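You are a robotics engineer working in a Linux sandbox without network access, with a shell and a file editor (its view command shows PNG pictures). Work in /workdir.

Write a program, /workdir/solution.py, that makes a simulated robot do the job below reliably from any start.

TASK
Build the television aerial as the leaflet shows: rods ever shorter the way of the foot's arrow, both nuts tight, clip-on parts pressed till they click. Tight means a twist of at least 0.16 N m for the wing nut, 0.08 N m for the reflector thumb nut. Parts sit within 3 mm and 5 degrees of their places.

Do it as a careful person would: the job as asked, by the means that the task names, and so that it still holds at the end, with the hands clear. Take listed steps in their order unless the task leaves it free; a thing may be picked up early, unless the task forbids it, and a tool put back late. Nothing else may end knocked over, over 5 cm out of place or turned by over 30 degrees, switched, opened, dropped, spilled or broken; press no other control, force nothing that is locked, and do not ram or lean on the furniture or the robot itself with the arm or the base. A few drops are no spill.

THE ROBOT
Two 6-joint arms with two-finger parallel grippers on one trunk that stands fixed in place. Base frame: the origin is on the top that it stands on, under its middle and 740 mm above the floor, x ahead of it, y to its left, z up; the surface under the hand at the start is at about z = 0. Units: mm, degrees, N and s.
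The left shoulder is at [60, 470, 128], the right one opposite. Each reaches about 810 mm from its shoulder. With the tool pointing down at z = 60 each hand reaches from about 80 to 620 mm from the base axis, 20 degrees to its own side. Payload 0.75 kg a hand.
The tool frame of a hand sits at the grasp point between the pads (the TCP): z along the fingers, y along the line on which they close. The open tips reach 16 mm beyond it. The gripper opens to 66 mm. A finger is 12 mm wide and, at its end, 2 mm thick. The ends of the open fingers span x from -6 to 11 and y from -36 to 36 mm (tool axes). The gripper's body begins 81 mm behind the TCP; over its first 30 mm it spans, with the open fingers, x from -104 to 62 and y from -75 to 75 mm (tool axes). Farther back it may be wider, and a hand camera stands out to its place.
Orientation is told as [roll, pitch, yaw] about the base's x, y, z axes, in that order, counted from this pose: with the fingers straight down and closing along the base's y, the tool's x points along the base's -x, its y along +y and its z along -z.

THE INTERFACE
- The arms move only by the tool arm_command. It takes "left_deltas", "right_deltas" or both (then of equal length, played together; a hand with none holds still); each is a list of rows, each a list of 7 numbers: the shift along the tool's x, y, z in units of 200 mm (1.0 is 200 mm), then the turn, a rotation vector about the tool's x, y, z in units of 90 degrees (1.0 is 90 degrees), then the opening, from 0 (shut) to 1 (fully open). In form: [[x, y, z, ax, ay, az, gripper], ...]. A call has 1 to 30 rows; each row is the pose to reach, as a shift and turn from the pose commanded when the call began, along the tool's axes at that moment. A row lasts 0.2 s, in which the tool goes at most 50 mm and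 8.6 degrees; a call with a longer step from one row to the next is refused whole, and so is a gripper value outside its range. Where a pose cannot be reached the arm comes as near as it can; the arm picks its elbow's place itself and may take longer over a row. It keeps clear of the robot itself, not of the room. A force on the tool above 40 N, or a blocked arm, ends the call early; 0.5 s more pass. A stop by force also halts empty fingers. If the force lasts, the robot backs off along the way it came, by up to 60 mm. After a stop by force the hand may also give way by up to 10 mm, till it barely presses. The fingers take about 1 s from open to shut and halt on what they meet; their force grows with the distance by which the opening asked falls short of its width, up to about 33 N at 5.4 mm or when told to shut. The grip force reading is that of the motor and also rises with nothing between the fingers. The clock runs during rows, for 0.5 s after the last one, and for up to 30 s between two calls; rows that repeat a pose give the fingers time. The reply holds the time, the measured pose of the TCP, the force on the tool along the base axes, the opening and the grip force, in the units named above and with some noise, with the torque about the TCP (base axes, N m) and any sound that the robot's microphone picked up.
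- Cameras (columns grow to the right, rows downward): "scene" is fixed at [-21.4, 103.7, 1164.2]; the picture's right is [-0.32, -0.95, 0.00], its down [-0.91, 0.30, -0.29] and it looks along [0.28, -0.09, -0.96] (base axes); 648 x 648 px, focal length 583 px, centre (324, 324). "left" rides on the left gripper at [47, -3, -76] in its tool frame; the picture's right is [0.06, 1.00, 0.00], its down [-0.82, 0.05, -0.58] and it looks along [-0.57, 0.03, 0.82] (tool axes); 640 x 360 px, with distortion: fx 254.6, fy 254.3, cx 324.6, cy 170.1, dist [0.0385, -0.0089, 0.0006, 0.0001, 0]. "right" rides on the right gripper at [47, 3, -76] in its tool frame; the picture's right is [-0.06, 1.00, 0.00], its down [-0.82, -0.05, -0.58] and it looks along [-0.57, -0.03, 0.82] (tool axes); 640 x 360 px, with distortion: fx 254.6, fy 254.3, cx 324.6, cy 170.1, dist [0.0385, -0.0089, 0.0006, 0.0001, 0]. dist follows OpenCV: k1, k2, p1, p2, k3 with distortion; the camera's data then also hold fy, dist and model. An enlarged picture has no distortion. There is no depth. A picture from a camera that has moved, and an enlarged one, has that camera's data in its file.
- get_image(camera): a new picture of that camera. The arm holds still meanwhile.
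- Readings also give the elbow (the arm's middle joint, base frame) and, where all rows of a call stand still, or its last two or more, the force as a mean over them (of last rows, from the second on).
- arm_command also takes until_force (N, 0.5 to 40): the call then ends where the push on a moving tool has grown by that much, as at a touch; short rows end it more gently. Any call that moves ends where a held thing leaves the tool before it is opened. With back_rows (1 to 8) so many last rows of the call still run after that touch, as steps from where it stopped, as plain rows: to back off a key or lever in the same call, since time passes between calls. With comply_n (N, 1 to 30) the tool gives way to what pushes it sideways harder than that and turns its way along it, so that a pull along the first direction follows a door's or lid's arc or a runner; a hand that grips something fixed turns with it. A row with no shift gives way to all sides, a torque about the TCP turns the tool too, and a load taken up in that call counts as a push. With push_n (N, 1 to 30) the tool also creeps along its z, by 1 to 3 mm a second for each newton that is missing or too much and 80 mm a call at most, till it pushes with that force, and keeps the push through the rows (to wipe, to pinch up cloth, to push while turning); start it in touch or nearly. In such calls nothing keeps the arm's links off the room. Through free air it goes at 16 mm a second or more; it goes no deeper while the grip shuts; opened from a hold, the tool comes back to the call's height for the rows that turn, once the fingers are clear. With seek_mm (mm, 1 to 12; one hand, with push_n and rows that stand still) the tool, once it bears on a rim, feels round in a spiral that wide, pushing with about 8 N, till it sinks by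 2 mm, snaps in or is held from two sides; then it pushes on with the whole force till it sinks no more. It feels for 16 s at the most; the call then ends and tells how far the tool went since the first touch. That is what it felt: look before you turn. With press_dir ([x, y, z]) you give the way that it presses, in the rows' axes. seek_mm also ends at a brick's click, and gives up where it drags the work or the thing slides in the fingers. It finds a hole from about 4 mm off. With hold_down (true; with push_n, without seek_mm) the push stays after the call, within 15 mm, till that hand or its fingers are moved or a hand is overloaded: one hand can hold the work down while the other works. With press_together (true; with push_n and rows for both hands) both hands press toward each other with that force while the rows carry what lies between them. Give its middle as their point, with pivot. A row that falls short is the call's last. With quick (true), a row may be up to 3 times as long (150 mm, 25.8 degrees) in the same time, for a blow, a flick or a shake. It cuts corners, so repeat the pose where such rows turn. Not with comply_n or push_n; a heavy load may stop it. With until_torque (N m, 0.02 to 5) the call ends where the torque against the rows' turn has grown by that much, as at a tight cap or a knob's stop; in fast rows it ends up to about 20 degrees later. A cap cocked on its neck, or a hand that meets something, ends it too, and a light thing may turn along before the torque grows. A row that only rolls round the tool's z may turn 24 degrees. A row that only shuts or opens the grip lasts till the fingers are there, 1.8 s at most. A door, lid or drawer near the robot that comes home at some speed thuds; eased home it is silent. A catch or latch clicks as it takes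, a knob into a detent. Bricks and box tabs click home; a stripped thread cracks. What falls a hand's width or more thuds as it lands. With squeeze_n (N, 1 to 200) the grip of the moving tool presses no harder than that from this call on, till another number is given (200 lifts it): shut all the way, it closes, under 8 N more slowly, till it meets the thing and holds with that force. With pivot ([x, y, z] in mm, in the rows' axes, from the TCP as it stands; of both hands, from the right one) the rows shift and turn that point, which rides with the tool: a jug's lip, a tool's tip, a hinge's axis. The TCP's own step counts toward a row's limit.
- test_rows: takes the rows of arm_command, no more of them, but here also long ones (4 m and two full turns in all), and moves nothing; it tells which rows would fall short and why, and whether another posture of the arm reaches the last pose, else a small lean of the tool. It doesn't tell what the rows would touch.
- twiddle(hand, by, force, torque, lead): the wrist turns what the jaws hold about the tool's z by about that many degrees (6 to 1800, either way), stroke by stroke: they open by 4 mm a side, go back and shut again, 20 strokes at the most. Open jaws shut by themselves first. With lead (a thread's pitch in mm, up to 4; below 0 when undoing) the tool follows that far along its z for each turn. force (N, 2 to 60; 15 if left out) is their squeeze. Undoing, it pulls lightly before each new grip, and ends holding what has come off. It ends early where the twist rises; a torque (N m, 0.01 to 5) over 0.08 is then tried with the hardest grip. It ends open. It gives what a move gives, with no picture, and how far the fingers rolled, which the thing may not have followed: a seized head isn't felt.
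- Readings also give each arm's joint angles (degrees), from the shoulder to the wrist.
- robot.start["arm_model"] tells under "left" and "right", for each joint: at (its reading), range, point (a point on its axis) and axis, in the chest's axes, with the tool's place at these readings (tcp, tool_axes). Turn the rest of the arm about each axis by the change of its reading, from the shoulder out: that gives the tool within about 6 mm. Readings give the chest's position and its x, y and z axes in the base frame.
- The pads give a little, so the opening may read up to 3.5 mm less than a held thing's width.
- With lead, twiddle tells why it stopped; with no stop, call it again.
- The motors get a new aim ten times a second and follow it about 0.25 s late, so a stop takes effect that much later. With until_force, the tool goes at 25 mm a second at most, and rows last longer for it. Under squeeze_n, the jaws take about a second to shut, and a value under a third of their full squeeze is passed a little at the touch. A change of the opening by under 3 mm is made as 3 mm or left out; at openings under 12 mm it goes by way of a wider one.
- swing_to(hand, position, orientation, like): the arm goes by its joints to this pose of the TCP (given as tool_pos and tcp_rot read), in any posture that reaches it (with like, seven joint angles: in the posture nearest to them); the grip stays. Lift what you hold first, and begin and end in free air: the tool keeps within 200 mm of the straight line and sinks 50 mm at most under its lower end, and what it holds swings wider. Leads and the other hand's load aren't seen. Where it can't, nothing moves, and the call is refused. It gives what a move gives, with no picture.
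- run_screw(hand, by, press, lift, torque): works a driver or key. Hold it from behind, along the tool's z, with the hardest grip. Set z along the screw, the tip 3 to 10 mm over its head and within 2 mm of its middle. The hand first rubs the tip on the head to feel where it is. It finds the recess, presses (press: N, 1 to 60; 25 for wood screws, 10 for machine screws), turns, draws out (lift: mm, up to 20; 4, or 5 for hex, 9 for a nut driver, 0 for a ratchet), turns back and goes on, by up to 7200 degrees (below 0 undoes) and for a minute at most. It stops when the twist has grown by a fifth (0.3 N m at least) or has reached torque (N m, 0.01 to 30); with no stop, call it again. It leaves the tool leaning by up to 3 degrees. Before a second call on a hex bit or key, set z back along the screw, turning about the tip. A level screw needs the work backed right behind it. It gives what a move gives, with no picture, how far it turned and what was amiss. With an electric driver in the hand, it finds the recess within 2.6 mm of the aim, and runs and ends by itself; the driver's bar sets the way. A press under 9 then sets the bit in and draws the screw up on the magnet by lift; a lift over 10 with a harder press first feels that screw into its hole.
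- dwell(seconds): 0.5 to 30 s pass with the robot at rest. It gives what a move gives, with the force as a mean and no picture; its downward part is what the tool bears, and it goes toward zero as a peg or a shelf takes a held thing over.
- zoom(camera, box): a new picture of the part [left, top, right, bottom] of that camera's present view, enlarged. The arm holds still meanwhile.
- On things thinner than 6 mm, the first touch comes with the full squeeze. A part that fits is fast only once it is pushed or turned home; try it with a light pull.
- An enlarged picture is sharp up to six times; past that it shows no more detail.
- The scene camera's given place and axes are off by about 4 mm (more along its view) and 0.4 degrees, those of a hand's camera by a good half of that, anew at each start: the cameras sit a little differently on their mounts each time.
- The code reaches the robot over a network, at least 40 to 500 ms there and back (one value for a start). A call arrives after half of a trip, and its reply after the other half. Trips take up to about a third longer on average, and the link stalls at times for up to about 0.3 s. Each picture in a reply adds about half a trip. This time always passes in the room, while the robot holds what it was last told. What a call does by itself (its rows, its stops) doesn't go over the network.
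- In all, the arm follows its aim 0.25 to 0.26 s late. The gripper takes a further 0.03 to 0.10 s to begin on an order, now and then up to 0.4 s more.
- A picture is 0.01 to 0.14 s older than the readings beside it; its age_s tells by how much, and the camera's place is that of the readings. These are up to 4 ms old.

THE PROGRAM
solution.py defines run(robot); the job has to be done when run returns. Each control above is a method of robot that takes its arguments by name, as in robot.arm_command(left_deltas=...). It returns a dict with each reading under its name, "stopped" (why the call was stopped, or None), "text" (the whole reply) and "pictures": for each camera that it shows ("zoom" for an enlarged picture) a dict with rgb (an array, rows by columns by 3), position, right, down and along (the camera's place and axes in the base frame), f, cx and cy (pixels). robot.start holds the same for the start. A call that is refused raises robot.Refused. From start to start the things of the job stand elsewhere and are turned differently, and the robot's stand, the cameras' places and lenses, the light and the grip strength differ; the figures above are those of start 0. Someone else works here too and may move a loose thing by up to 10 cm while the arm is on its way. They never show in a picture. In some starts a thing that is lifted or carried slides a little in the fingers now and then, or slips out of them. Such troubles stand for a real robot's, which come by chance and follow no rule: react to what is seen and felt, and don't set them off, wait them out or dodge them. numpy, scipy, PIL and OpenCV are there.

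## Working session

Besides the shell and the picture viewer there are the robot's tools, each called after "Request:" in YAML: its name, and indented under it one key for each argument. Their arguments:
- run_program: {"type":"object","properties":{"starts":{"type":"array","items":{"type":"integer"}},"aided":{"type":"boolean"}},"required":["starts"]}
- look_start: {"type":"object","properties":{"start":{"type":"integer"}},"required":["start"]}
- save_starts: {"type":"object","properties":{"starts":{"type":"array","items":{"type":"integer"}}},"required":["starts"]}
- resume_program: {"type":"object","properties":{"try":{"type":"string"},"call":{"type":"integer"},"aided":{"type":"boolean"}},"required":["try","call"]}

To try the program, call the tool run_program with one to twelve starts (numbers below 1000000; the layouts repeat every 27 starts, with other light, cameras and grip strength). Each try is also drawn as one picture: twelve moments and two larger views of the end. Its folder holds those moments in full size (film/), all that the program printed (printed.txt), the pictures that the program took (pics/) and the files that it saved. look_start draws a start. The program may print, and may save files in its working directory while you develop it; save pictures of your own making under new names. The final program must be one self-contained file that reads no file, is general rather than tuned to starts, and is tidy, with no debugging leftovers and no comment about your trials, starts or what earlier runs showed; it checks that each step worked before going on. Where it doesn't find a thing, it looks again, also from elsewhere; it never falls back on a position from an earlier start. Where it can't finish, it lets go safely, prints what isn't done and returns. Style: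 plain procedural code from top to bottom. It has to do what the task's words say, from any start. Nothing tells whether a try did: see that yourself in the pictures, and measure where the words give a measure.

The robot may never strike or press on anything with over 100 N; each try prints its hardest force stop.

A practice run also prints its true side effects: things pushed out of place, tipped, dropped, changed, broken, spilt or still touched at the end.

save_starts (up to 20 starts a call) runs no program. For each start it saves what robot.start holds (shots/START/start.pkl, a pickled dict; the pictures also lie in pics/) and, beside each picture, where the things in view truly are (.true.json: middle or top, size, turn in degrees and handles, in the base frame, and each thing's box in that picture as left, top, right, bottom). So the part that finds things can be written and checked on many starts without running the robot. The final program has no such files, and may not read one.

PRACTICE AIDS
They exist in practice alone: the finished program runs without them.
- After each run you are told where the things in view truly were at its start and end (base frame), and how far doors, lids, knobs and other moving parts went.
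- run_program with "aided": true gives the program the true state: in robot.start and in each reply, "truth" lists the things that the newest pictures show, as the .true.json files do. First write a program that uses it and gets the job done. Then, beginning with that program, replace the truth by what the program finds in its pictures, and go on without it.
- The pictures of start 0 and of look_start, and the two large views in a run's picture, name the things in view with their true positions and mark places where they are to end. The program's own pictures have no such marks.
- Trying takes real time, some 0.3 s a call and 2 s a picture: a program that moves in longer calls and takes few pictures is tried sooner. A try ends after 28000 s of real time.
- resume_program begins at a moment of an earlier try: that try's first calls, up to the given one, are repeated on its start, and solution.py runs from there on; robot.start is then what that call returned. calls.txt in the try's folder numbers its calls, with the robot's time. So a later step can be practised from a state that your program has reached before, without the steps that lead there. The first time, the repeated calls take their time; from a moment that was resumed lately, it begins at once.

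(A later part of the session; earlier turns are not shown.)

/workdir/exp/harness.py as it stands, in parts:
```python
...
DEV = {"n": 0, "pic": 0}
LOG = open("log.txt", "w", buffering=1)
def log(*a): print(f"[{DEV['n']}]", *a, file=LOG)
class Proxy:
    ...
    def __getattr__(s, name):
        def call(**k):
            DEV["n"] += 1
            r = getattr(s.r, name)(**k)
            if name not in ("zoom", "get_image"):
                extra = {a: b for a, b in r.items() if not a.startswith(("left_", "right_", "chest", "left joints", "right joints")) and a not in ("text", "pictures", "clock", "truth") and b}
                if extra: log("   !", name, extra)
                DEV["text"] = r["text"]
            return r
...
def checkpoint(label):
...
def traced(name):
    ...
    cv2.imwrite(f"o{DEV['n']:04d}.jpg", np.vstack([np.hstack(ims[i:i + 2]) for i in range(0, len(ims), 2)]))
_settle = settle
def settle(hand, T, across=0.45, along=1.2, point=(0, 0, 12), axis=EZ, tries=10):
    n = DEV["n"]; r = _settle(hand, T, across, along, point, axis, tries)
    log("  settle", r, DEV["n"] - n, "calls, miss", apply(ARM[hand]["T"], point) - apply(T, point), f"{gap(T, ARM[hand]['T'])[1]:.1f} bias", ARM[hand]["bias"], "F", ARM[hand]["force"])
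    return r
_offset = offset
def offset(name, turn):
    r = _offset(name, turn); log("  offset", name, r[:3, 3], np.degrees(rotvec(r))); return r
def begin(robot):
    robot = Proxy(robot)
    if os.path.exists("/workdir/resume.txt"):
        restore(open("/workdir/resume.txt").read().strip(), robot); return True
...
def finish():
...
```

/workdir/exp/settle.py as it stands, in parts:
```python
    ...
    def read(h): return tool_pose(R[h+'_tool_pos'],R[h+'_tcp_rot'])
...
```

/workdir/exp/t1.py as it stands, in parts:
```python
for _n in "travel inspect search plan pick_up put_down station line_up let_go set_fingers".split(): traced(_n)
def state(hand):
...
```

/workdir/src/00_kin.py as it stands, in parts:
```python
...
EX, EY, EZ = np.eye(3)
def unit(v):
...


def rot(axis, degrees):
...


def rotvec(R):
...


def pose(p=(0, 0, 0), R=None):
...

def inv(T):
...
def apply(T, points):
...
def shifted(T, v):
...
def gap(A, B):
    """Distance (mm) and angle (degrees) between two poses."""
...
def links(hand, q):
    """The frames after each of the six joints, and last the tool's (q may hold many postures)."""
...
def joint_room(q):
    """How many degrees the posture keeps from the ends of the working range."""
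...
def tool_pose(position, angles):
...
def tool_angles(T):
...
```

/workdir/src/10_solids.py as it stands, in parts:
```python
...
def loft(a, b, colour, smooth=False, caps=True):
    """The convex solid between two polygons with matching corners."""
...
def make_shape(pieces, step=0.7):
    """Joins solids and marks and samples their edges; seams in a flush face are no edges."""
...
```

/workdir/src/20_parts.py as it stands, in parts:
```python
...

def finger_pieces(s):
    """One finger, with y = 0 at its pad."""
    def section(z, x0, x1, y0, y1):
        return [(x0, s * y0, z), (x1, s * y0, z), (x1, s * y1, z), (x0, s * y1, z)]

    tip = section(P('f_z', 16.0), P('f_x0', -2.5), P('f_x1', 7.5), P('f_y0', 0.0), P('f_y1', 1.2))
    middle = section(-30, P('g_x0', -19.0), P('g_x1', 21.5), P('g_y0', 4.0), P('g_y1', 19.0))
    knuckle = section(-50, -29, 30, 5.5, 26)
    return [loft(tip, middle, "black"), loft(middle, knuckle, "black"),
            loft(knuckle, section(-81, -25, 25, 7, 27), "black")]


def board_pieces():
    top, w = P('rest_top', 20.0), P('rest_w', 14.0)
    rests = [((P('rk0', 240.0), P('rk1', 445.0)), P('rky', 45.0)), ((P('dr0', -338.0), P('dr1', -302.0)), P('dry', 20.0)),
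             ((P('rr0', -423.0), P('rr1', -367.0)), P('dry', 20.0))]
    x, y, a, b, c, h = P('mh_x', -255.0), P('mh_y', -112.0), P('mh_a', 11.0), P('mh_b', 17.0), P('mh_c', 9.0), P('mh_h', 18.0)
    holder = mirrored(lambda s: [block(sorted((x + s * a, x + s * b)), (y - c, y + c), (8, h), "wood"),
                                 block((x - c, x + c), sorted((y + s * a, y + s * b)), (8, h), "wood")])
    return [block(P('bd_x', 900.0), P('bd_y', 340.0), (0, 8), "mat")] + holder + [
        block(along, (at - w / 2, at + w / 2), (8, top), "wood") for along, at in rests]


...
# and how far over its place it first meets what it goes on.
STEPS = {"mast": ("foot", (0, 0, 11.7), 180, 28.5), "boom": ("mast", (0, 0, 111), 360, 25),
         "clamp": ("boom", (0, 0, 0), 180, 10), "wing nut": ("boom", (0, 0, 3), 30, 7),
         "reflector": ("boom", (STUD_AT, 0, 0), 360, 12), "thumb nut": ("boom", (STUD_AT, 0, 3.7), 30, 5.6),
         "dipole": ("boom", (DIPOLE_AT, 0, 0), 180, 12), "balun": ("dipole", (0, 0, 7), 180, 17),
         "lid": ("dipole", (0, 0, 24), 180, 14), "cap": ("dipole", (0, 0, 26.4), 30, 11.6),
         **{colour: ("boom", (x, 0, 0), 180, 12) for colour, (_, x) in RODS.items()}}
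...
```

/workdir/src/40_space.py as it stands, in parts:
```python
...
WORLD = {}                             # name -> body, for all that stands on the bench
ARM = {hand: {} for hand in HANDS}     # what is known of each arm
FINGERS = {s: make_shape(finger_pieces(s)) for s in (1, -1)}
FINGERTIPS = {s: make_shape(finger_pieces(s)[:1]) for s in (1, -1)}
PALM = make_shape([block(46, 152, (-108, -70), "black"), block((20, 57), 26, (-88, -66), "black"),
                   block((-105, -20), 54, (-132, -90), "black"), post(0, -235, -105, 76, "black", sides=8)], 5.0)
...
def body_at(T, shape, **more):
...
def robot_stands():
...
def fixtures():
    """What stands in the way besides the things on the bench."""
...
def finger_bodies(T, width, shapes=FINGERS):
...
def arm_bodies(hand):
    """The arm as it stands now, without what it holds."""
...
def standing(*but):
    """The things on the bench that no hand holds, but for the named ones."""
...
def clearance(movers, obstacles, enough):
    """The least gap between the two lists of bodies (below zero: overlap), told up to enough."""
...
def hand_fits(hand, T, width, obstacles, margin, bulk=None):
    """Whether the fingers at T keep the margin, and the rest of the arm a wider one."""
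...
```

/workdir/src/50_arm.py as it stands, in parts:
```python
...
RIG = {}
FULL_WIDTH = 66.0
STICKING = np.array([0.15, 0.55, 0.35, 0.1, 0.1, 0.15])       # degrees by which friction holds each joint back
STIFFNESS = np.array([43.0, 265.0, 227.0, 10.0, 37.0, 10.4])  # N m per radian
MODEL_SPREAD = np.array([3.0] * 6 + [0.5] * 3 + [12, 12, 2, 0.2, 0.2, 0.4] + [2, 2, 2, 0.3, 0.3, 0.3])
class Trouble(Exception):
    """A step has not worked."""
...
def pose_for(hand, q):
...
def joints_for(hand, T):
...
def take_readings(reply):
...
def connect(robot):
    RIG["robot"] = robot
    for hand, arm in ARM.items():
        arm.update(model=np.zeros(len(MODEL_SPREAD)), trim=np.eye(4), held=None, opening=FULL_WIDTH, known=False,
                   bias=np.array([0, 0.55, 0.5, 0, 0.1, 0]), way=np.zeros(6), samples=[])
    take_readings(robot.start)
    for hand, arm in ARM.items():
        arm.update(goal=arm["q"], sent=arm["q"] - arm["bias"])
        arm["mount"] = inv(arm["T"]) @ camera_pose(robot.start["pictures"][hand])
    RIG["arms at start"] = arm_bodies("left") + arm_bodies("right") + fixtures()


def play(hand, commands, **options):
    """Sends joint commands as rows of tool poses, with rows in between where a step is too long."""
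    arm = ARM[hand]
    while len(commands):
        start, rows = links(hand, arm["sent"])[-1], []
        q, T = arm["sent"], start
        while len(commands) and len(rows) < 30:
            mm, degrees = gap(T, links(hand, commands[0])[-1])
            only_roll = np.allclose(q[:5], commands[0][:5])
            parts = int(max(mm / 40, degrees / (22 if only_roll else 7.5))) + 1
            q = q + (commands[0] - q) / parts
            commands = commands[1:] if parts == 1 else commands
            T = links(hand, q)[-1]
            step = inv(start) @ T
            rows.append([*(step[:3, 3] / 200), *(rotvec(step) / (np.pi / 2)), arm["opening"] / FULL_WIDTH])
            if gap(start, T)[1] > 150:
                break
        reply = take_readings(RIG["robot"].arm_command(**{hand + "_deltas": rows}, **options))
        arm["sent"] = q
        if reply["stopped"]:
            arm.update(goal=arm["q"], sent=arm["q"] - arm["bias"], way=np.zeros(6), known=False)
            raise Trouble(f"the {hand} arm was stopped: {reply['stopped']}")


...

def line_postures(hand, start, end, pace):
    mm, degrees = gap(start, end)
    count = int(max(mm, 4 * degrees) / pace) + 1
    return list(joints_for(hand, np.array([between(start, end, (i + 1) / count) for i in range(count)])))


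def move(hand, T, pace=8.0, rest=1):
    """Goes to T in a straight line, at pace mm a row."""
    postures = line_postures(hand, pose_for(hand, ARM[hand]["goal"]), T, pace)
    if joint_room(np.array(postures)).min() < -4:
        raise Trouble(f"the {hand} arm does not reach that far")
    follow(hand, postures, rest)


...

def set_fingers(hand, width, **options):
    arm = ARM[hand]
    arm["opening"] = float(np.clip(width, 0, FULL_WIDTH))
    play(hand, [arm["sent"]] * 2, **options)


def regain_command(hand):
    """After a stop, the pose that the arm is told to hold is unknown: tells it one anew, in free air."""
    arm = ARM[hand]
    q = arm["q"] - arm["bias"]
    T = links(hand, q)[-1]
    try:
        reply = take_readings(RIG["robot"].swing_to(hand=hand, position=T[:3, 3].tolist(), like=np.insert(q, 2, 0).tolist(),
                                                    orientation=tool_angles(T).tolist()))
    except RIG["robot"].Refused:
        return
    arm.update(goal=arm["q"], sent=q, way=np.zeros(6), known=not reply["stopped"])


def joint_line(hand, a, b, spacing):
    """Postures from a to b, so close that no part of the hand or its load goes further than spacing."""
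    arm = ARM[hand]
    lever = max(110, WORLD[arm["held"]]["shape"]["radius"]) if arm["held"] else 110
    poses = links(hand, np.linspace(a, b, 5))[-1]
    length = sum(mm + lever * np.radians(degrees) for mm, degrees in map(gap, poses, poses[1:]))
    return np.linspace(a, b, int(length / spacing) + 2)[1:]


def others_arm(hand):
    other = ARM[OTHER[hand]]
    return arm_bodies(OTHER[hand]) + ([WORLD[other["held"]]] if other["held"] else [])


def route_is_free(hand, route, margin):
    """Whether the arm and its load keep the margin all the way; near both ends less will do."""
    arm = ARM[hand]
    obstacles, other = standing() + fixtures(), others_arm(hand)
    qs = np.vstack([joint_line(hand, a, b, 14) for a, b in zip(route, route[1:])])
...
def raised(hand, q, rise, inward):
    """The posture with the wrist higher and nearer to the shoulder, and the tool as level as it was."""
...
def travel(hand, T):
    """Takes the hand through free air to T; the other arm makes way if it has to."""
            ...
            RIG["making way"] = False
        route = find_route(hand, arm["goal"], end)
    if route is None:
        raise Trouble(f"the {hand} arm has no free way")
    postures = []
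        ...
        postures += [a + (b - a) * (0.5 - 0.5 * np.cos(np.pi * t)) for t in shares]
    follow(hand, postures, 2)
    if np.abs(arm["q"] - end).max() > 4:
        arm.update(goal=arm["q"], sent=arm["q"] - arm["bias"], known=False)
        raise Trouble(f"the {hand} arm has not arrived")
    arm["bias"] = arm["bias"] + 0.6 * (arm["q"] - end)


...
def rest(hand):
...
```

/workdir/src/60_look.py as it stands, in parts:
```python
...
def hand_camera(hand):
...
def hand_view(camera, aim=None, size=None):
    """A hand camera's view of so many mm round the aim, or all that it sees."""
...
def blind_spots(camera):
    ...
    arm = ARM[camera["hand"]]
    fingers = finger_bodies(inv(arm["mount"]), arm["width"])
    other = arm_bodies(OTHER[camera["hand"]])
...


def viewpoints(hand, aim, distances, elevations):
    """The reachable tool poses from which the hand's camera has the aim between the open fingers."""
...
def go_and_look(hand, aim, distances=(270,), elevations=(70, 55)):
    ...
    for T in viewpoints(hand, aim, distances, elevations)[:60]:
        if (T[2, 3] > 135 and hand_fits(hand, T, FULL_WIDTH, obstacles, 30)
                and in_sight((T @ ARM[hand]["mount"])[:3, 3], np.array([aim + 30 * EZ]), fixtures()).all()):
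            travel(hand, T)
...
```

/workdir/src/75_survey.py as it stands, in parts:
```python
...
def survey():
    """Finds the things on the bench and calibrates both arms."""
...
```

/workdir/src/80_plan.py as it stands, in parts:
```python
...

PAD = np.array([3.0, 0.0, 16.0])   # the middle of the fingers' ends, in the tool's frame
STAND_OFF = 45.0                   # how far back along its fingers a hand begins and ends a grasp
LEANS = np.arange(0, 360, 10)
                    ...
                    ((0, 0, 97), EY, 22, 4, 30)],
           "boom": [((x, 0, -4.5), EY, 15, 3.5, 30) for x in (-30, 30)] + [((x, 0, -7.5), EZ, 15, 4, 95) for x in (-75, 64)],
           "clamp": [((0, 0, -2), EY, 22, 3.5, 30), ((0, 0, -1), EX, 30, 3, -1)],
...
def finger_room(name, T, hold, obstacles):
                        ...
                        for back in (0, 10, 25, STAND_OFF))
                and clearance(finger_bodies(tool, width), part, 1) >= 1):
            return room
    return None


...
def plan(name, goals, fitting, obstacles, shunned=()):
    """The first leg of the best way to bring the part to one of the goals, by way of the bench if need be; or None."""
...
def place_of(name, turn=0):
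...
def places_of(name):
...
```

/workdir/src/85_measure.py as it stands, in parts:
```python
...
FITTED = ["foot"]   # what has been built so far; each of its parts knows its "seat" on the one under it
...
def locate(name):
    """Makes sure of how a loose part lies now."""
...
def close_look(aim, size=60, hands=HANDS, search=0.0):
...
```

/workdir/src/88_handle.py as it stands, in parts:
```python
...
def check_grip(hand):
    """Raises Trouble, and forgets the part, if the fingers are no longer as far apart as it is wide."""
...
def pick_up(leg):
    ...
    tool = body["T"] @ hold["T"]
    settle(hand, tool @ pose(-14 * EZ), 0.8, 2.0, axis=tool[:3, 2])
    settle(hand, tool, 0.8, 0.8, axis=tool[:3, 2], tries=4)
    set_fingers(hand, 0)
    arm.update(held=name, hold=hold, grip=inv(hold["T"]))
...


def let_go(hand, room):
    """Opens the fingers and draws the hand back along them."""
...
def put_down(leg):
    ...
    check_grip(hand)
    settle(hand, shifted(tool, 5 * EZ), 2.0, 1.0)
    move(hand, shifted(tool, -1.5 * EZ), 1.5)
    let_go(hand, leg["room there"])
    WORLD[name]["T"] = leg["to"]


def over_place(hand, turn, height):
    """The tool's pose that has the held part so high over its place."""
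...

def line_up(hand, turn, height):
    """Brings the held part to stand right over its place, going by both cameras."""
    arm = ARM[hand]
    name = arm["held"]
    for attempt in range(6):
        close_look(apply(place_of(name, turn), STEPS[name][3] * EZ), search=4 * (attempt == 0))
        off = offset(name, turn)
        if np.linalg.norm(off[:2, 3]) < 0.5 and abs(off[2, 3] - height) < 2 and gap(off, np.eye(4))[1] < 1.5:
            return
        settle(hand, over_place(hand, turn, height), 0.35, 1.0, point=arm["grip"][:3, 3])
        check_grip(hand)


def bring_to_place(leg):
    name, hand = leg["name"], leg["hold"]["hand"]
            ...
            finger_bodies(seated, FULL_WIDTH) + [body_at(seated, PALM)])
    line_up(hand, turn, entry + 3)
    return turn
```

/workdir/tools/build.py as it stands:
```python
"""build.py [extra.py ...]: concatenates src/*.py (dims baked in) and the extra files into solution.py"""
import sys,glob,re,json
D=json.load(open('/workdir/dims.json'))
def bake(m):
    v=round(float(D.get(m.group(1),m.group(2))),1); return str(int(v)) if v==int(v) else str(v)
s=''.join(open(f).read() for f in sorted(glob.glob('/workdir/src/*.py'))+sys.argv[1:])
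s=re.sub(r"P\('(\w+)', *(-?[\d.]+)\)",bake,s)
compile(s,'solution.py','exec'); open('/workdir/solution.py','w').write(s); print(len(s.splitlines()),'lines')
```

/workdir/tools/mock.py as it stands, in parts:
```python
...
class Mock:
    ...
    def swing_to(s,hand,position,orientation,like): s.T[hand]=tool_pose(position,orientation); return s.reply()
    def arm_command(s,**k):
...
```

```bash
cd /workdir; python - <<'E'
import re
def sub(f,a,b,n=1):
    s=open(f).read(); assert a in s,(f,a); open(f,'w').write(s.replace(a,b) if n==0 else s.replace(a,b,n))
def cut(f,a,b,new):
    s=open(f).read(); i=s.index(a); j=s.index(b,i) if b else len(s); open(f,'w').write(s[:i]+new+s[j:])
f='src/50_arm.py'
sub(f,"STICKING = np.array([0.15, 0.55, 0.35, 0.1, 0.1, 0.15])       # degrees by which friction holds each joint back\n","")
sub(f,"""                   bias=np.array([0, 0.55, 0.5, 0, 0.1, 0]), way=np.zeros(6), samples=[])""","""                   bias=np.zeros(6), samples=[])""")
sub(f,"""        arm.update(goal=arm["q"], sent=arm["q"] - arm["bias"])
        arm["mount"]""","""        lose_command(hand)
        arm["mount"]""")
cut(f,"def play(hand","def line_postures",'''def command_for(hand, q, way=0):
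    """The command at which the joints come to rest at q, after turning this way (-1, 0 or 1 each) against friction."""
    reach = np.sin(np.radians(q[1] + 11))
    sag, sticking = np.array([0, 0.58 + 0.9 * reach, 0.45, 0, 0, 0]), np.array([0.17, 0.46 + 0.58 * reach, 0.37, 0.16, 0.16, 0.17])
    return q - sag - ARM[hand]["bias"] + sticking * way


def lose_command(hand):
    """After a stop or a feeling move, the arm's command is only known to be near where the arm stands."""
    arm = ARM[hand]
    arm.update(goal=arm["q"], sent=command_for(hand, arm["q"]), known=False)


def row_for(start, T, opening):
    step = inv(start) @ T
    return [*(step[:3, 3] / 200), *(rotvec(step) / (np.pi / 2)), opening / FULL_WIDTH]


def play(hand, commands, **options):
    """Sends joint commands as rows of tool poses, with rows in between where a step is too long."""
    arm = ARM[hand]
    while len(commands):
        start, rows = links(hand, arm["sent"])[-1], []
        q, T = arm["sent"], start
        while len(commands) and len(rows) < 30 and gap(start, T)[1] < 150:
            mm, degrees = gap(T, links(hand, commands[0])[-1])
            only_roll = np.allclose(q[:5], commands[0][:5])
            parts = int(max(mm / 40, degrees / (22 if only_roll else 7.5))) + 1
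            q = q + (commands[0] - q) / parts
            commands = commands[1:] if parts == 1 else commands
            T = links(hand, q)[-1]
            rows.append(row_for(start, T, arm["opening"]))
        reply = take_readings(RIG["robot"].arm_command(**{hand + "_deltas": rows}, **options))
        arm["sent"] = q
        if reply["stopped"]:
            lose_command(hand)
            raise Trouble(f"the {hand} arm was stopped: {reply['stopped']}")


def leading(hand, postures):
    """Commands that take the joints through the postures, each a little ahead by what friction holds back."""
    turned, way, commands = ARM[hand]["q"], np.zeros(6), []
    for q in postures:
        moved = np.abs(q - turned) > 0.15
        way, turned = np.where(moved, np.sign(q - turned), way), np.where(moved, q, turned)
        commands.append(command_for(hand, q, way))
    return commands


def follow(hand, postures, free=True):
    """Goes through the postures and eases off at the end, so that the joints do not creep on."""
    arm, commands, before = ARM[hand], leading(hand, postures), ARM[hand]["q"]
    arm["goal"] = postures[-1]
    play(hand, commands + commands[-1:] * 2 + [command_for(hand, postures[-1])])
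    miss = arm["q"] - postures[-1]
    if free and np.abs(miss).max() < 2:
        arm["bias"] = arm["bias"] + np.where(np.abs(arm["q"] - before) > 0.4, (0.15 if arm["known"] else 0.4) * miss, 0)


''')
cut(f,"def move(hand","def set_fingers",'''def move(hand, T, pace=8.0, free=True):
    """Goes to T in a straight line, at pace mm a row; free tells that nothing is touched there."""
    postures = line_postures(hand, pose_for(hand, ARM[hand]["goal"]), T, pace)
    if joint_room(np.array(postures)).min() < -4:
        raise Trouble(f"the {hand} arm does not reach that far")
    follow(hand, postures, free)


def settle(hand, T, within, free=True):
    """Goes to T, and again while the fingertips miss it by more than so many mm along the tool's axes."""
    for _ in range(5):
        move(hand, T, 3.0, free)
        miss = apply(inv(T) @ ARM[hand]["T"], PAD) - PAD
        if np.all(np.abs(miss) < within):
            break
    return miss


''')
cut(f,"def regain_command","def joint_line",'''def regain_command(hand):
    """Tells the arm anew which pose to hold, in free air."""
    arm = ARM[hand]
    q = command_for(hand, arm["q"])
    T = links(hand, q)[-1]
    try:
        reply = take_readings(RIG["robot"].swing_to(hand=hand, position=T[:3, 3].tolist(), like=np.insert(q, 2, 0).tolist(),
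                                                    orientation=tool_angles(T).tolist()))
    except RIG["robot"].Refused:
        return
    arm.update(goal=arm["q"], sent=q, known=not reply["stopped"])


def guard_allows(hand, T, back):
    """Near the robot's own body, asks whether the arm would go to T, coming along its fingers from so far back."""
    if clearance(finger_bodies(T, 30) + [body_at(T, PALM)], robot_stands(), 60) >= 60:
        return True
    ends = [command_for(hand, joints_for(hand, T @ pose(-mm * EZ))) for mm in (back, 0)]
    postures = np.vstack([np.linspace(ARM[hand]["sent"], raised(hand, ends[0], 110, -50), 11), ends])
    poses = links(hand, postures)[-1]
    rows = np.array([row_for(poses[0], T, 30) for T in poses[1:]])
    for before, row in zip(rows, rows[1:]):
        row[3:6] = min(row[3:6], row[3:6] - 4 * unit(row[3:6]), key=lambda turn: np.linalg.norm(turn - before[3:6]))
    try:
        short = RIG["robot"].test_rows(**{hand + "_deltas": rows.tolist()}).get(hand + " hand would fall short", "")
    except RIG["robot"].Refused:
        return False
    return not any(row in short.split("(")[0] for row in ("11", "12"))


''')
sub(f,"""    follow(hand, postures, 2)
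    if np.abs(arm["q"] - end).max() > 4:
        arm.update(goal=arm["q"], sent=arm["q"] - arm["bias"], known=False)
        raise Trouble(f"the {hand} arm has not arrived")
    arm["bias"] = arm["bias"] + 0.6 * (arm["q"] - end)
""","""    follow(hand, postures)
    if np.abs(arm["q"] - end).max() > 4:
        lose_command(hand)
        raise Trouble(f"the {hand} arm has not arrived")
""")
sub(f,"FULL_WIDTH = 66.0\n","FULL_WIDTH = 66.0\nPAD = np.array([3.0, 0.0, 16.0])   # the middle of the fingers' ends, in the tool's frame\n")
sub('src/80_plan.py',"PAD = np.array([3.0, 0.0, 16.0])   # the middle of the fingers' ends, in the tool's frame\n","")
sub('src/80_plan.py',"""[((x, 0, -4.5), EY, 15, 3.5, 30) for x in (-30, 30)]""","""[((0, 0, -4.5), EY, 15, 3.5, 30)]""")
sub('src/80_plan.py',"""                and clearance(finger_bodies(tool, width), part, 1) >= 1):
            return room
""","""                and clearance(finger_bodies(tool, width), part, 1) >= 1):
            return room if guard_allows(hold["hand"], tool, STAND_OFF) else None
""")
sub('src/20_parts.py','"mast": ("foot", (0, 0, 11.7), 180, 28.5)','"mast": ("foot", (0, 0, 15.1), 180, 25)')
cut('src/20_parts.py',"def finger_pieces","def board_pieces",'''def finger_pieces(s, spare=0.0):
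    """One finger, with y = 0 at its pad; its sides and back may be given something to spare."""
    def section(z, x0, x1, y0, y1):
        return [(x, s * y, z) for x, y in ((x0 - spare, y0), (x1 + spare, y0), (x1 + spare, y1 + spare), (x0 - spare, y1 + spare))]

    tip = section(P('f_z', 16.0), P('f_x0', -2.5), P('f_x1', 7.5), P('f_y0', 0.0), P('f_y1', 1.2))
    middle = section(-30, P('g_x0', -19.0), P('g_x1', 21.5), P('g_y0', 4.0), P('g_y1', 19.0))
    knuckle = section(-50, -29, 30, 5.5, 26)
    return [loft(tip, middle, "black"), loft(middle, knuckle, "black"),
            loft(knuckle, section(-81, -25, 25, 7, 27), "black")]


''')
f='src/40_space.py'
sub(f,"FINGERS = {s: make_shape(finger_pieces(s)) for s in (1, -1)}\n","FINGERS = {s: make_shape(finger_pieces(s, 1.3)) for s in (1, -1)}\nFINGERS_SEEN = {s: make_shape(finger_pieces(s)) for s in (1, -1)}\n")
sub('src/60_look.py','fingers = finger_bodies(inv(arm["mount"]), arm["width"])','fingers = finger_bodies(inv(arm["mount"]), arm["width"], FINGERS_SEEN)')
sub('src/60_look.py','''        if (T[2, 3] > 135 and hand_fits(hand, T, FULL_WIDTH, obstacles, 30)
''','''        if (T[2, 3] > 135 and hand_fits(hand, T, FULL_WIDTH, obstacles, 30) and guard_allows(hand, T, 0)
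''')
f='src/88_handle.py'
sub(f,"""    settle(hand, tool @ pose(-14 * EZ), 0.8, 2.0, axis=tool[:3, 2])
    settle(hand, tool, 0.8, 0.8, axis=tool[:3, 2], tries=4)
""","""    settle(hand, tool @ pose(-16 * EZ), (2.0, 1.5, 4.0))
    settle(hand, tool, (1.5, 1.5, 1.1), free=False)
""")
sub(f,"""    settle(hand, shifted(tool, 5 * EZ), 2.0, 1.0)
    move(hand, shifted(tool, -1.5 * EZ), 1.5)
""","""    move(hand, shifted(tool, -1.5 * EZ), 2.5, free=False)
""")
cut(f,"def line_up","def bring_to_place",'''def line_up(hand, turn, height):
    """Brings the held part to stand right over its place, going by both cameras."""
    name = ARM[hand]["held"]
    for attempt in range(4):
        close_look(apply(place_of(name, turn), STEPS[name][3] * EZ), search=4 * (attempt == 0))
        off = offset(name, turn)
        if np.linalg.norm(off[:2, 3]) < 2 and abs(off[2, 3] - height) < 3 and gap(off, np.eye(4))[1] < 2:
            return
        move(hand, over_place(hand, turn, height), 3.0)
        check_grip(hand)


''')
sub(f,"line_up(hand, turn, entry + 3)","line_up(hand, turn, entry + 5)")
f='exp/harness.py'
cut(f,"_settle = settle","_offset = offset",'''_settle = settle
def settle(hand, T, within, free=True):
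    n = DEV["n"]; r = _settle(hand, T, within, free)
    log("  settle", DEV["n"] - n, "calls, miss", r, f"{gap(T, ARM[hand]['T'])[1]:.1f} bias", ARM[hand]["bias"], "F", ARM[hand]["force"])
    return r
_recognise = recognise
def recognise(views, name, *a, **k):
    r = _recognise(views, name, *a, **k)
    if r and k.get("also"): log("  recognise", name, {x: round(float(r[x]), 2) for x in ("score", "edges", "colour", "shown", "seen")}, "off", np.round(gap(r["T"], k["also"][0]), 1))
    return r
''')
sub(f,'''not a.startswith(("left_", "right_", "chest", "left joints", "right joints"))''','''not a.startswith(("left_", "right_", "chest", "left joints", "right joints", "every"))''')
sub(f,'''for _n in "travel inspect search plan pick_up put_down station line_up let_go set_fingers".split(): traced(_n)''','''for _n in "inspect search plan pick_up put_down station let_go".split(): traced(_n)
def state(hand):
    a = ARM[hand]; log("   lag", a["T"][:3, 3] - pose_for(hand, 2 * a["sent"] - command_for(hand, a["sent"]))[:3, 3], "F", a["force"], "M", a["torque"], "w", a["width"])''')
E
cat > exp/t6.py <<'E'
def fetch(name):
    for i in range(4):
        locate(name)
        leg = plan(name, places_of(name), True, standing(name) + fixtures())
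        pick_up(leg)
        if leg["last"]: break
        put_down(leg)
    turn = bring_to_place(leg); RIG["leg"] = leg; ARM[leg["hold"]["hand"]]["turn"] = turn; checkpoint("over_" + name)
    return leg["hold"]["hand"], turn
def release(hand, name, turn):
    let_go(hand, 5)
    WORLD[name]["seat"] = pose(STEPS[name][1], rot(EZ, turn)); FITTED.append(name)
    close_look(apply(place_of(name), STEPS[name][3] * EZ)); offset(name, turn)
    if name == "mast" and turn: WORLD[name]["T"] = WORLD[name]["T"] @ pose(R=rot(EZ, 180)); WORLD[name]["seat"] = pose(STEPS[name][1])
    checkpoint(name)
def seek(hand, push, width):
    arm = ARM[hand]; down = -arm["T"][2, :3]
    r = take_readings(RIG["robot"].arm_command(**{hand + "_deltas": [[0] * 6 + [0]] * 3}, push_n=push, seek_mm=width, press_dir=down.tolist()))
    log(r["text"][:60].replace("\n", " "), r["clock"]); lose_command(hand)
def run(robot):
    try:
        if not begin(robot): survey(); checkpoint("survey")
        hand, turn = fetch("mast")
        move(hand, over_place(hand, turn, -1.5), 2.0, False); offset("mast", turn); state(hand); release(hand, "mast", turn)
        name = "boom"; hand, turn = fetch(name); entry = STEPS[name][3]
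        for i in range(10):
            move(hand, over_place(hand, turn, entry - 6), 1.0, False); offset(name, turn); state(hand)
            move(hand, over_place(hand, turn, entry + 4), 2.0)
        close_look(apply(place_of(name), entry * EZ)); offset(name, turn)
        for d in ((0, 0), (1.5, 0), (0, 1.5), (-2, -2), (0, 0)):
            move(hand, shifted(over_place(hand, turn, entry + 1), [*d, 0]), 1.0, False); offset(name, turn); log(RIG["reply"]["clock"])
            seek(hand, 8, 3); offset(name, turn); state(hand)
            close_look(apply(place_of(name), entry * EZ)); offset(name, turn)
            move(hand, shifted(ARM[hand]["T"], EZ * (entry + 10 - offset(name, turn)[2, 3])), 2.0); regain_command(hand); line_up(hand, turn, entry + 5)
    except Exception: traceback.print_exc(); traceback.print_exc(file=LOG)
    finish()
E
python tools/build.py exp/harness.py exp/t6.py
```

```text
2081 linesTraceback (most recent call last):
  File "<stdin>", line 197, in <module>
  File "<stdin>", line 3, in sub
AssertionError: ('exp/harness.py', 'for _n in "travel inspect search plan pick_up put_down station line_up let_go set_fingers".split(): traced(_n)')
```

Request:
run_program:
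  starts: [0,1]

```text
start 0: the program ran to its end; ended at 161 s after 96 calls; force stops 0; side effects: aerial mast is still touched; picture: runs/019_start0/film.png
truly, at the start (base frame, mm): aerial boom middle [103.0, -77.0, 12.0], turned -95.0 degrees; boom clamp middle [158.0, -344.0, 10.0], turned 174.0 degrees; reflector grid middle [411.0, 456.0, 58.0], turned 97.0 degrees; balun board middle [400.0, 285.0, 24.0], turned -90.0 degrees; aerial mast middle [151.0, 312.0, 15.0], turned 7.0 degrees; wing nut middle [229.0, -373.0, 15.0], turned 19.0 degrees; red aerial rod middle [385.0, -330.0, 21.0], turned -90.0 degrees; orange aerial rod middle [385.0, -225.0, 21.0], turned -90.0 degrees; yellow aerial rod middle [385.0, -400.0, 21.0], turned -90.0 degrees; green aerial rod middle [385.0, -295.0, 21.0], turned -90.0 degrees; blue aerial rod middle [385.0, -365.0, 21.0], turned -90.0 degrees; white aerial rod middle [385.0, -260.0, 21.0], turned -90.0 degrees; reflector thumb nut middle [177.0, -306.0, 15.0], turned -132.0 degrees; dipole loop middle [360.0, 350.0, 26.0], turned -90.0 degrees; grey dipole lid middle [298.0, 257.0, 13.0], turned -127.0 degrees; red dust cap middle [469.0, 307.0, 17.0], turned 77.0 degrees
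truly, at the end (base frame, mm): aerial boom middle [103.0, -77.0, 12.0], turned -95.0 degrees; boom clamp middle [157.0, -344.0, 10.0], turned 174.0 degrees; reflector grid middle [411.0, 456.0, 58.0], turned 97.0 degrees; balun board middle [400.0, 285.0, 24.0], turned -90.0 degrees; aerial mast middle [365.0, 31.0, 84.0], turned 90.0 degrees; wing nut middle [231.0, -372.0, 15.0], turned 19.0 degrees; red aerial rod middle [385.0, -330.0, 21.0], turned -90.0 degrees; orange aerial rod middle [385.0, -225.0, 21.0], turned -90.0 degrees; yellow aerial rod middle [385.0, -400.0, 21.0], turned -90.0 degrees; green aerial rod middle [385.0, -295.0, 21.0], turned -90.0 degrees; blue aerial rod middle [385.0, -365.0, 21.0], turned -90.0 degrees; white aerial rod middle [385.0, -260.0, 21.0], turned -90.0 degrees; reflector thumb nut middle [177.0, -306.0, 15.0], turned -132.0 degrees; dipole loop middle [360.0, 350.0, 26.0], turned -90.0 degrees; grey dipole lid middle [298.0, 257.0, 13.0], turned -127.0 degrees; red dust cap middle [469.0, 307.0, 17.0], turned 77.0 degrees
Traceback (most recent call last):
  File "solution.py", line 2069, in run
    move(hand, over_place(hand, turn, -1.5), 2.0, False); offset("mast", turn); state(hand); release(hand, "mast", turn)
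                                                                                ^^^^^
NameError: name 'state' is not defined
calls 96 cpu 38

start 1: the program ran to its end; ended at 116 s after 69 calls; force stops 0; side effects: none; picture: runs/019_start1/film.png
truly, at the start (base frame, mm): aerial boom middle [205.0, 20.0, 20.0], turned -90.0 degrees; boom clamp middle [113.0, -293.0, 6.0], turned -138.0 degrees; reflector grid middle [388.0, 418.0, 58.0], turned -86.0 degrees; balun board middle [400.0, 285.0, 24.0], turned -90.0 degrees; aerial mast middle [168.0, 307.0, 18.0], turned 142.0 degrees; wing nut middle [213.0, -397.0, 15.0], turned 169.0 degrees; red aerial rod middle [385.0, -330.0, 21.0], turned -90.0 degrees; orange aerial rod middle [385.0, -225.0, 21.0], turned -90.0 degrees; yellow aerial rod middle [385.0, -400.0, 21.0], turned -90.0 degrees; green aerial rod middle [385.0, -295.0, 21.0], turned -90.0 degrees; blue aerial rod middle [385.0, -365.0, 21.0], turned -90.0 degrees; white aerial rod middle [385.0, -260.0, 21.0], turned -90.0 degrees; reflector thumb nut middle [273.0, -269.0, 15.0], turned 37.0 degrees; dipole loop middle [360.0, 350.0, 26.0], turned -90.0 degrees; grey dipole lid middle [315.0, 285.0, 13.0], turned -90.0 degrees; aerial foot middle [365.0, 30.0, 28.0], turned -90.0 degrees
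truly, at the end (base frame, mm): aerial boom middle [205.0, 20.0, 20.0], turned -90.0 degrees; boom clamp middle [113.0, -293.0, 6.0], turned -138.0 degrees; reflector grid middle [388.0, 418.0, 58.0], turned -86.0 degrees; balun board middle [400.0, 285.0, 24.0], turned -90.0 degrees; aerial mast middle [83.0, 291.0, 11.0], turned 131.0 degrees; wing nut middle [213.0, -397.0, 15.0], turned 169.0 degrees; red aerial rod middle [385.0, -330.0, 21.0], turned -90.0 degrees; orange aerial rod middle [385.0, -225.0, 21.0], turned -90.0 degrees; yellow aerial rod middle [385.0, -400.0, 21.0], turned -90.0 degrees; green aerial rod middle [385.0, -295.0, 21.0], turned -90.0 degrees; blue aerial rod middle [385.0, -365.0, 21.0], turned -90.0 degrees; white aerial rod middle [385.0, -260.0, 21.0], turned -90.0 degrees; reflector thumb nut middle [273.0, -269.0, 15.0], turned 37.0 degrees; dipole loop middle [360.0, 350.0, 26.0], turned -90.0 degrees; grey dipole lid middle [315.0, 285.0, 13.0], turned -90.0 degrees; red dust cap middle [508.0, 296.0, 17.0], turned -93.0 degrees
Traceback (most recent call last):
  File "solution.py", line 2068, in run
    hand, turn = fetch("mast")
                 ~~~~~^^^^^^^^
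  File "solution.py", line 2050, in fetch
    pick_up(leg)
    ~~~~~~~^^^^^
  File "solution.py", line 1892, in pick_up
    raise Trouble(f"the {name} does not lie as it did")
<run_path>.Trouble: the mast does not lie as it did
calls 69 cpu 27
```

```bash
cd /workdir; cat > tools/ed.py <<'E'
def sub(f,a,b,n=1):
    s=open(f).read(); assert a in s,(f,a); open(f,'w').write(s.replace(a,b) if n==0 else s.replace(a,b,n))
def cut(f,a,b,new):
    s=open(f).read(); i=s.index(a); j=s.index(b,i) if b else len(s); open(f,'w').write(s[:i]+new+s[j:])
E
grep -n "traced(_n)" exp/harness.py; tail -5 exp/harness.py; cut -c1-250 runs/019_start0/log.txt; cut -c1-250 runs/019_start1/log.txt
```

```text
    if os.path.exists("/workdir/resume.txt"):
        restore(open("/workdir/resume.txt").read().strip(), robot); return True
    connect(robot); return False
def finish():
    log("cpu", round(time.process_time())); print("calls", DEV["n"], "cpu", round(time.process_time()))
[47] checkpoint survey
[52]   recognise mast {'score': 1.02, 'edges': 0.73, 'colour': 0.59, 'shown': 1.0, 'seen': 865.0} off [  1.8 176.5]
[52]   observe left d[-0.   -0.74 -0.93]/0.5 board:0.70x1029 lid:0.97x351 boom:0.70x371 mast:0.89x1277 moved [ 1.36 -0.19 -2.16]/5.4
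[60]   observe left d[-0.61 -1.61 -0.41]/0.3 board:0.83x487 dipole:0.67x702 mast:0.87x1500 moved [-0.76  0.29  2.24]/1.0
[62]   settle 1 calls, miss [0.25 0.32 0.28] 0.4 bias [-0.05 -0.01 -0.06 -0.07  0.02 -0.06] F [-0.5 -0.4 -1.1]
[67]   settle 5 calls, miss [ 0.26 -0.43 -3.58] 0.4 bias [-0.05 -0.01 -0.06 -0.07  0.02 -0.06] F [-1.9 -0.7  6.8]
[71]   observe left d[0.66 0.45 0.57]/0.3 board:0.79x130 dipole:0.69x293 reflector:1.00x52 mast:0.91x351 
[71]      grip [-0.21  0.29  3.42] [-0.18  0.25 -0.12] width 18.9
[80]   observe left d[ 0.62 -0.27  1.75]/0.4 right d[ 1.07 -2.06 -2.33]/0.1 board:0.76x1173 leaflet:0.89x830 foot:0.81x1014 dipole:0.68x833 reflector:0.87x782 lid:0.94x332 balun:0.82x682 cap:0.88x146 boom:0.99x300 mast:0.88x936 
[80]      grip [0.78 0.15 5.85] [0.13 1.2  0.1 ] width 18.9
[80]   offset mast [ 0.99  1.03 35.85] [1.42 0.36 0.02]
[85]   observe left d[ 0.49 -0.05 -0.39]/0.2 right d[ 0.54 -0.36 -0.47]/0.1 board:0.77x1171 leaflet:0.88x810 foot:0.80x1178 dipole:0.71x898 reflector:0.89x831 lid:0.97x210 balun:0.81x682 cap:0.87x158 boom:0.99x301 mast:0.87x1067 
[85]      grip [0.98 0.16 5.71] [ 0.1   1.24 -0.04] width 18.9
[85]   offset mast [-1.65  1.85 26.7 ] [ 0.66 -0.01  0.55]
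[90]   observe left d[-0.24  0.05  0.14]/0.0 right d[0.1  0.07 0.15]/0.0 board:0.75x1168 leaflet:0.86x736 foot:0.81x1151 dipole:0.70x888 reflector:0.87x825 lid:0.98x224 balun:0.85x682 cap:0.86x159 boom:1.00x295 mast:0.88x1069 
[90]      grip [0.81 0.18 5.91] [ 0.04  1.38 -0.02] width 18.9
[90]   offset mast [-1.09  1.2  26.8 ] [0.4  0.01 0.27]
[95]   observe left d[-0.05  0.36  0.03]/0.1 right d[-0.07  0.05  0.28]/0.1 board:0.76x1173 leaflet:0.85x761 foot:0.79x1110 dipole:0.69x893 reflector:0.87x816 lid:0.98x232 balun:0.83x682 cap:0.94x131 boom:0.99x294 mast:0.84x1061 
[95]      grip [0.69 0.18 5.94] [0.13 1.29 0.1 ] width 18.9
[95]   offset mast [-1.55  0.81 29.03] [ 0.06 -0.01 -0.32]
[95] checkpoint over_mast
[96]   offset mast [-1.54  0.2   0.24] [-0.06  0.27 -0.11]
Traceback (most recent call last):
  File "solution.py", line 2069, in run
    move(hand, over_place(hand, turn, -1.5), 2.0, False); offset("mast", turn); state(hand); release(hand, "mast", turn)
                                                                                ^^^^^
NameError: name 'state' is not defined
[96] cpu 38
[43] checkpoint survey
[48]   recognise mast {'score': 1.07, 'edges': 0.73, 'colour': 0.68, 'shown': 1.0, 'seen': 963.0} off [  1.5 178.1]
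[48]   observe left d[0.54 1.72 5.31]/0.6 board:0.66x876 dipole:0.82x286 reflector:0.85x158 lid:0.50x18 boom:0.95x606 mast:0.77x1490 moved [-1.13 -1.    0.76]/0.6
[49]    ! test_rows {'left hand would fall short': "row 11, 12 (row 11: the arm would meet the robot's body; short by 5.0 mm and 0.0 degrees; no clear posture reaches the last pose from here; it does with the tool turned by [8.0, 8.0, -10.0] degrees 
[50]    ! test_rows {'left hand would fall short': "row 12 (row 12: the arm would meet the robot's body; short by 39.0 mm and 1.0 degrees; no clear posture reaches the last pose from here; it does with the tool turned by [9.0, 9.0, -8.0] degrees abou
[51]    ! test_rows {'left hand would fall short': "row 11, 12 (row 11: the arm would meet the robot's body; short by 4.0 mm and 0.0 degrees; no clear posture reaches the last pose from here; it does with the tool turned by [9.0, 9.0, -8.0] degrees a
[52]    ! test_rows {'left hand would fall short': "row 12 (row 12: the arm would meet the robot's body; short by 11.0 mm and 0.0 degrees; no clear posture reaches the last pose from here; it does with the tool turned by [9.0, 10.0, -6.0] degrees abo
[53]    ! test_rows {'left hand would fall short': "row 12 (row 12: the arm would meet the robot's body; short by 12.0 mm and 0.0 degrees; no clear posture reaches the last pose from here; it does with the tool turned by [9.0, 10.0, -6.0] degrees abo
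[54]    ! test_rows {'left hand would fall short': "row 12 (row 12: the arm would meet the robot's body; short by 44.0 mm and 1.0 degrees; no clear posture reaches the last pose from here; it does with the tool turned by [-1.0, 14.0, -6.0] degrees ab
[55]    ! test_rows {'left hand would fall short': "row 11, 12 (row 11: the arm would meet the robot's body; short by 5.0 mm and 0.0 degrees; no clear posture reaches the last pose from here; it does with the tool turned by [8.0, 8.0, -10.0] degrees 
[56]    ! test_rows {'left hand would fall short': "row 12 (row 12: the arm would meet the robot's body; short by 39.0 mm and 1.0 degrees; no clear posture reaches the last pose from here; it does with the tool turned by [9.0, 9.0, -8.0] degrees abou
[57]    ! test_rows {'left hand would fall short': "row 11, 12 (row 11: the arm would meet the robot's body; short by 4.0 mm and 0.0 degrees; no clear posture reaches the last pose from here; it does with the tool turned by [9.0, 9.0, -8.0] degrees a
[58]    ! test_rows {'left hand would fall short': "row 12 (row 12: the arm would meet the robot's body; short by 11.0 mm and 0.0 degrees; no clear posture reaches the last pose from here; it does with the tool turned by [9.0, 10.0, -6.0] degrees abo
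[59]    ! test_rows {'left hand would fall short': "row 12 (row 12: the arm would meet the robot's body; short by 12.0 mm and 0.0 degrees; no clear posture reaches the last pose from here; it does with the tool turned by [9.0, 10.0, -6.0] degrees abo
[60]    ! test_rows {'left hand would fall short': "row 12 (row 12: the arm would meet the robot's body; short by 44.0 mm and 1.0 degrees; no clear posture reaches the last pose from here; it does with the tool turned by [-1.0, 14.0, -6.0] degrees ab
[69]   observe left d[-0.67  0.44  3.74]/0.4 board:0.78x1054 foot:0.65x184 lid:0.95x103 mast:0.05x1218 moved [ 0.08 -1.44  4.18]/11.6
Traceback (most recent call last):
  File "solution.py", line 2068, in run
    hand, turn = fetch("mast")
                 ~~~~~^^^^^^^^
  File "solution.py", line 2050, in fetch
    pick_up(leg)
    ~~~~~~~^^^^^
  File "solution.py", line 1892, in pick_up
    raise Trouble(f"the {name} does not lie as it did")
<run_path>.Trouble: the mast does not lie as it did
[69] cpu 27
```

```bash
cd /workdir; cat >> exp/harness.py <<'E'
for _n in "inspect search plan pick_up put_down station let_go".split(): traced(_n)
def state(hand):
    a = ARM[hand]; log("   lag", a["T"][:3, 3] - pose_for(hand, 2 * a["sent"] - command_for(hand, a["sent"]))[:3, 3], "F", a["force"], "M", a["torque"], "w", a["width"])
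E
sed -i 's/if extra: log("   !", name, extra)/if extra: log("   !", name, str(extra)[:90 if name == "test_rows" else 600])/' exp/harness.py; cd runs/019_start0; ls o*; python -c "
import cv2,numpy as np
a=cv2.imread('o0060.jpg');b=cv2.imread('o0071.jpg');print(a.shape,b.shape);cv2.imwrite('/workdir/pics/m.png',np.vstack([a,b]))"
```

```text
o0052.jpg
o0060.jpg
o0071.jpg
o0080.jpg
o0085.jpg
o0090.jpg
o0095.jpg
(716, 1280, 3) (358, 1280, 3)
```

View /workdir/pics/m.png

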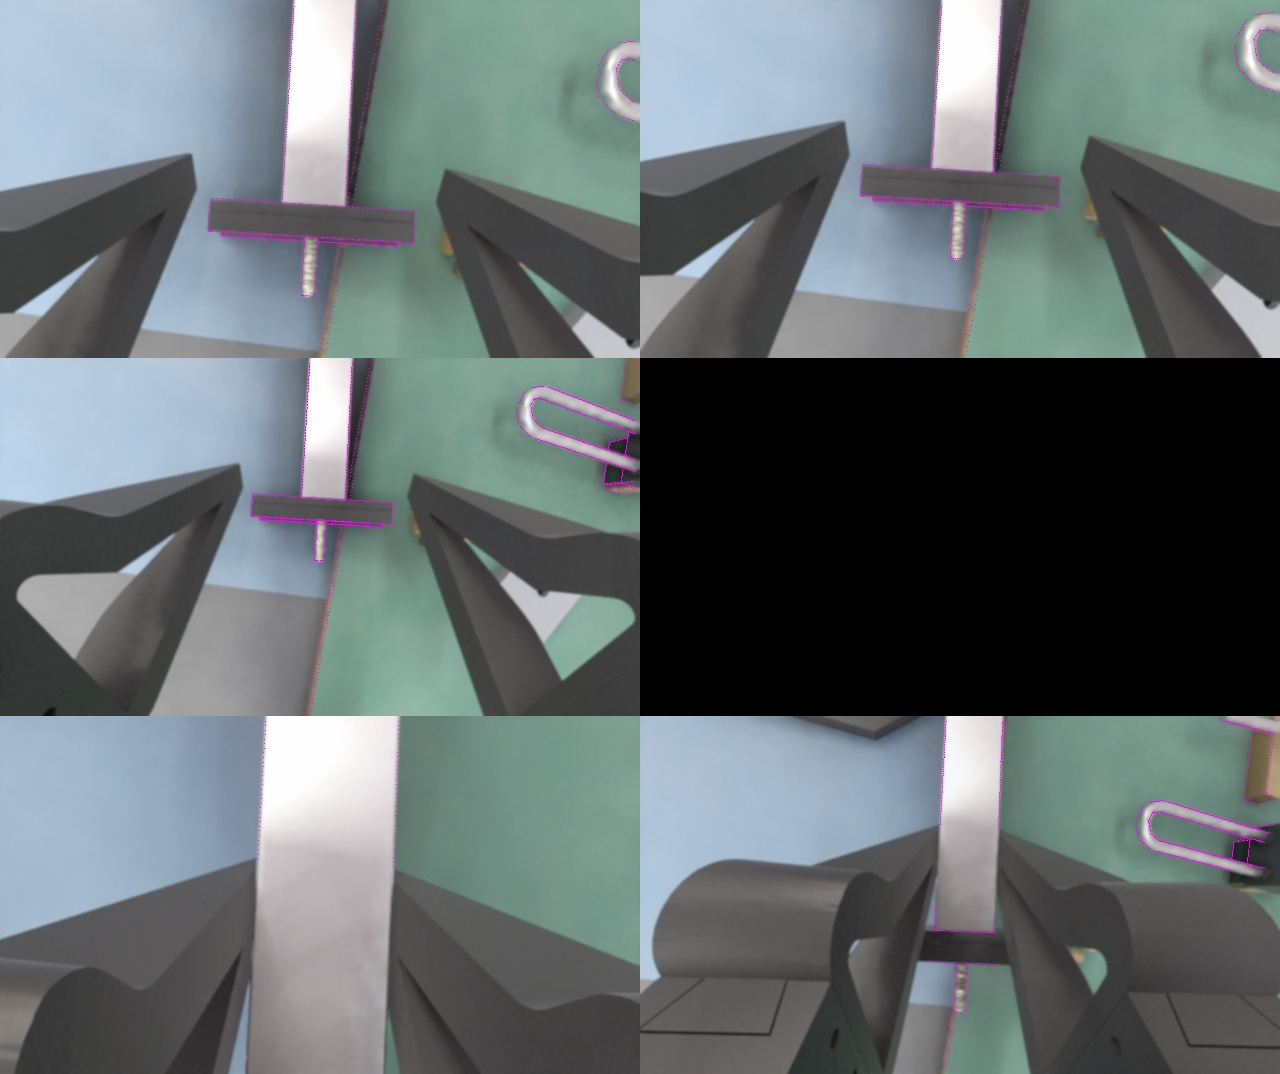

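```bash
cd /workdir; cat > exp/t7.py <<'E'
def run(robot):
    begin(robot); V=[]
    rest('right'); rest('left')
    for k,(yaw,w) in enumerate(((-90,30),(0,30),(90,30),(180,30))):
        T=tool_pose((300,90,120),(0,0,yaw))
        if joint_room(joints_for('left',T))<0: continue
        travel('left',T); set_fingers('left',w)
        aim=apply(ARM['left']['T'],[0,0,-20])
        if k==0:
            for V0 in viewpoints('right',aim,(250,),(5,)):
                e=(V0@ARM['right']['mount'])[:3,3]
                if abs(e[0]-300)<50 and V0[2,3]>90 and hand_fits('right',V0,66,arm_bodies('left')+fixtures(),20): travel('right',V0); break
        cam=hand_camera('right'); V.append((ARM['left']['T'],ARM['left']['width'],[{a:b for a,b in hand_view(cam,p,s).items() if a!='blind'} for p,s in ((apply(ARM['left']['T'],[0,0,-10]),80),(apply(ARM['left']['T'],[0,0,-70]),260))]))
    pickle.dump(V,open('d.pkl','wb'))
E
sed -i 's/^def run(robot):\n    begin/&/' exp/t7.py; sed -i 's/    begin(robot); V=\[\]/    begin(robot); V=[]; survey()/' exp/t7.py; python tools/build.py exp/harness.py exp/t7.py
```

```text
2062 lines
```

Request:
run_program:
  starts: [0]

```text
start 0: the program ran to its end; ended at 140 s after 66 calls; force stops 0; side effects: none; picture: runs/020_start0/film.png
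truly, at the start (base frame, mm): aerial boom middle [103.0, -77.0, 12.0], turned -95.0 degrees; boom clamp middle [158.0, -344.0, 10.0], turned 174.0 degrees; reflector grid middle [411.0, 456.0, 58.0], turned 97.0 degrees; balun board middle [400.0, 285.0, 24.0], turned -90.0 degrees; aerial mast middle [151.0, 312.0, 15.0], turned 7.0 degrees; wing nut middle [229.0, -373.0, 15.0], turned 19.0 degrees; red aerial rod middle [385.0, -330.0, 21.0], turned -90.0 degrees; orange aerial rod middle [385.0, -225.0, 21.0], turned -90.0 degrees; yellow aerial rod middle [385.0, -400.0, 21.0], turned -90.0 degrees; green aerial rod middle [385.0, -295.0, 21.0], turned -90.0 degrees; blue aerial rod middle [385.0, -365.0, 21.0], turned -90.0 degrees; white aerial rod middle [385.0, -260.0, 21.0], turned -90.0 degrees; reflector thumb nut middle [177.0, -306.0, 15.0], turned -132.0 degrees; dipole loop middle [360.0, 350.0, 26.0], turned -90.0 degrees; grey dipole lid middle [298.0, 257.0, 13.0], turned -127.0 degrees; red dust cap middle [469.0, 307.0, 17.0], turned 77.0 degrees
truly, at the end (base frame, mm): aerial boom middle [103.0, -77.0, 12.0], turned -95.0 degrees; boom clamp middle [158.0, -344.0, 10.0], turned 174.0 degrees; reflector grid middle [411.0, 456.0, 58.0], turned 97.0 degrees; balun board middle [400.0, 285.0, 24.0], turned -90.0 degrees; aerial mast middle [151.0, 312.0, 15.0], turned 7.0 degrees; wing nut middle [229.0, -373.0, 15.0], turned 19.0 degrees; red aerial rod middle [385.0, -330.0, 21.0], turned -90.0 degrees; orange aerial rod middle [385.0, -225.0, 21.0], turned -90.0 degrees; yellow aerial rod middle [385.0, -400.0, 21.0], turned -90.0 degrees; green aerial rod middle [385.0, -295.0, 21.0], turned -90.0 degrees; blue aerial rod middle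 [385.0, -365.0, 21.0], turned -90.0 degrees; white aerial rod middle [385.0, -260.0, 21.0], turned -90.0 degrees; reflector thumb nut middle [177.0, -306.0, 15.0], turned -132.0 degrees; dipole loop middle [360.0, 350.0, 26.0], turned -90.0 degrees; grey dipole lid middle [298.0, 257.0, 13.0], turned -127.0 degrees; red dust cap middle [469.0, 307.0, 17.0], turned 77.0 degrees
```

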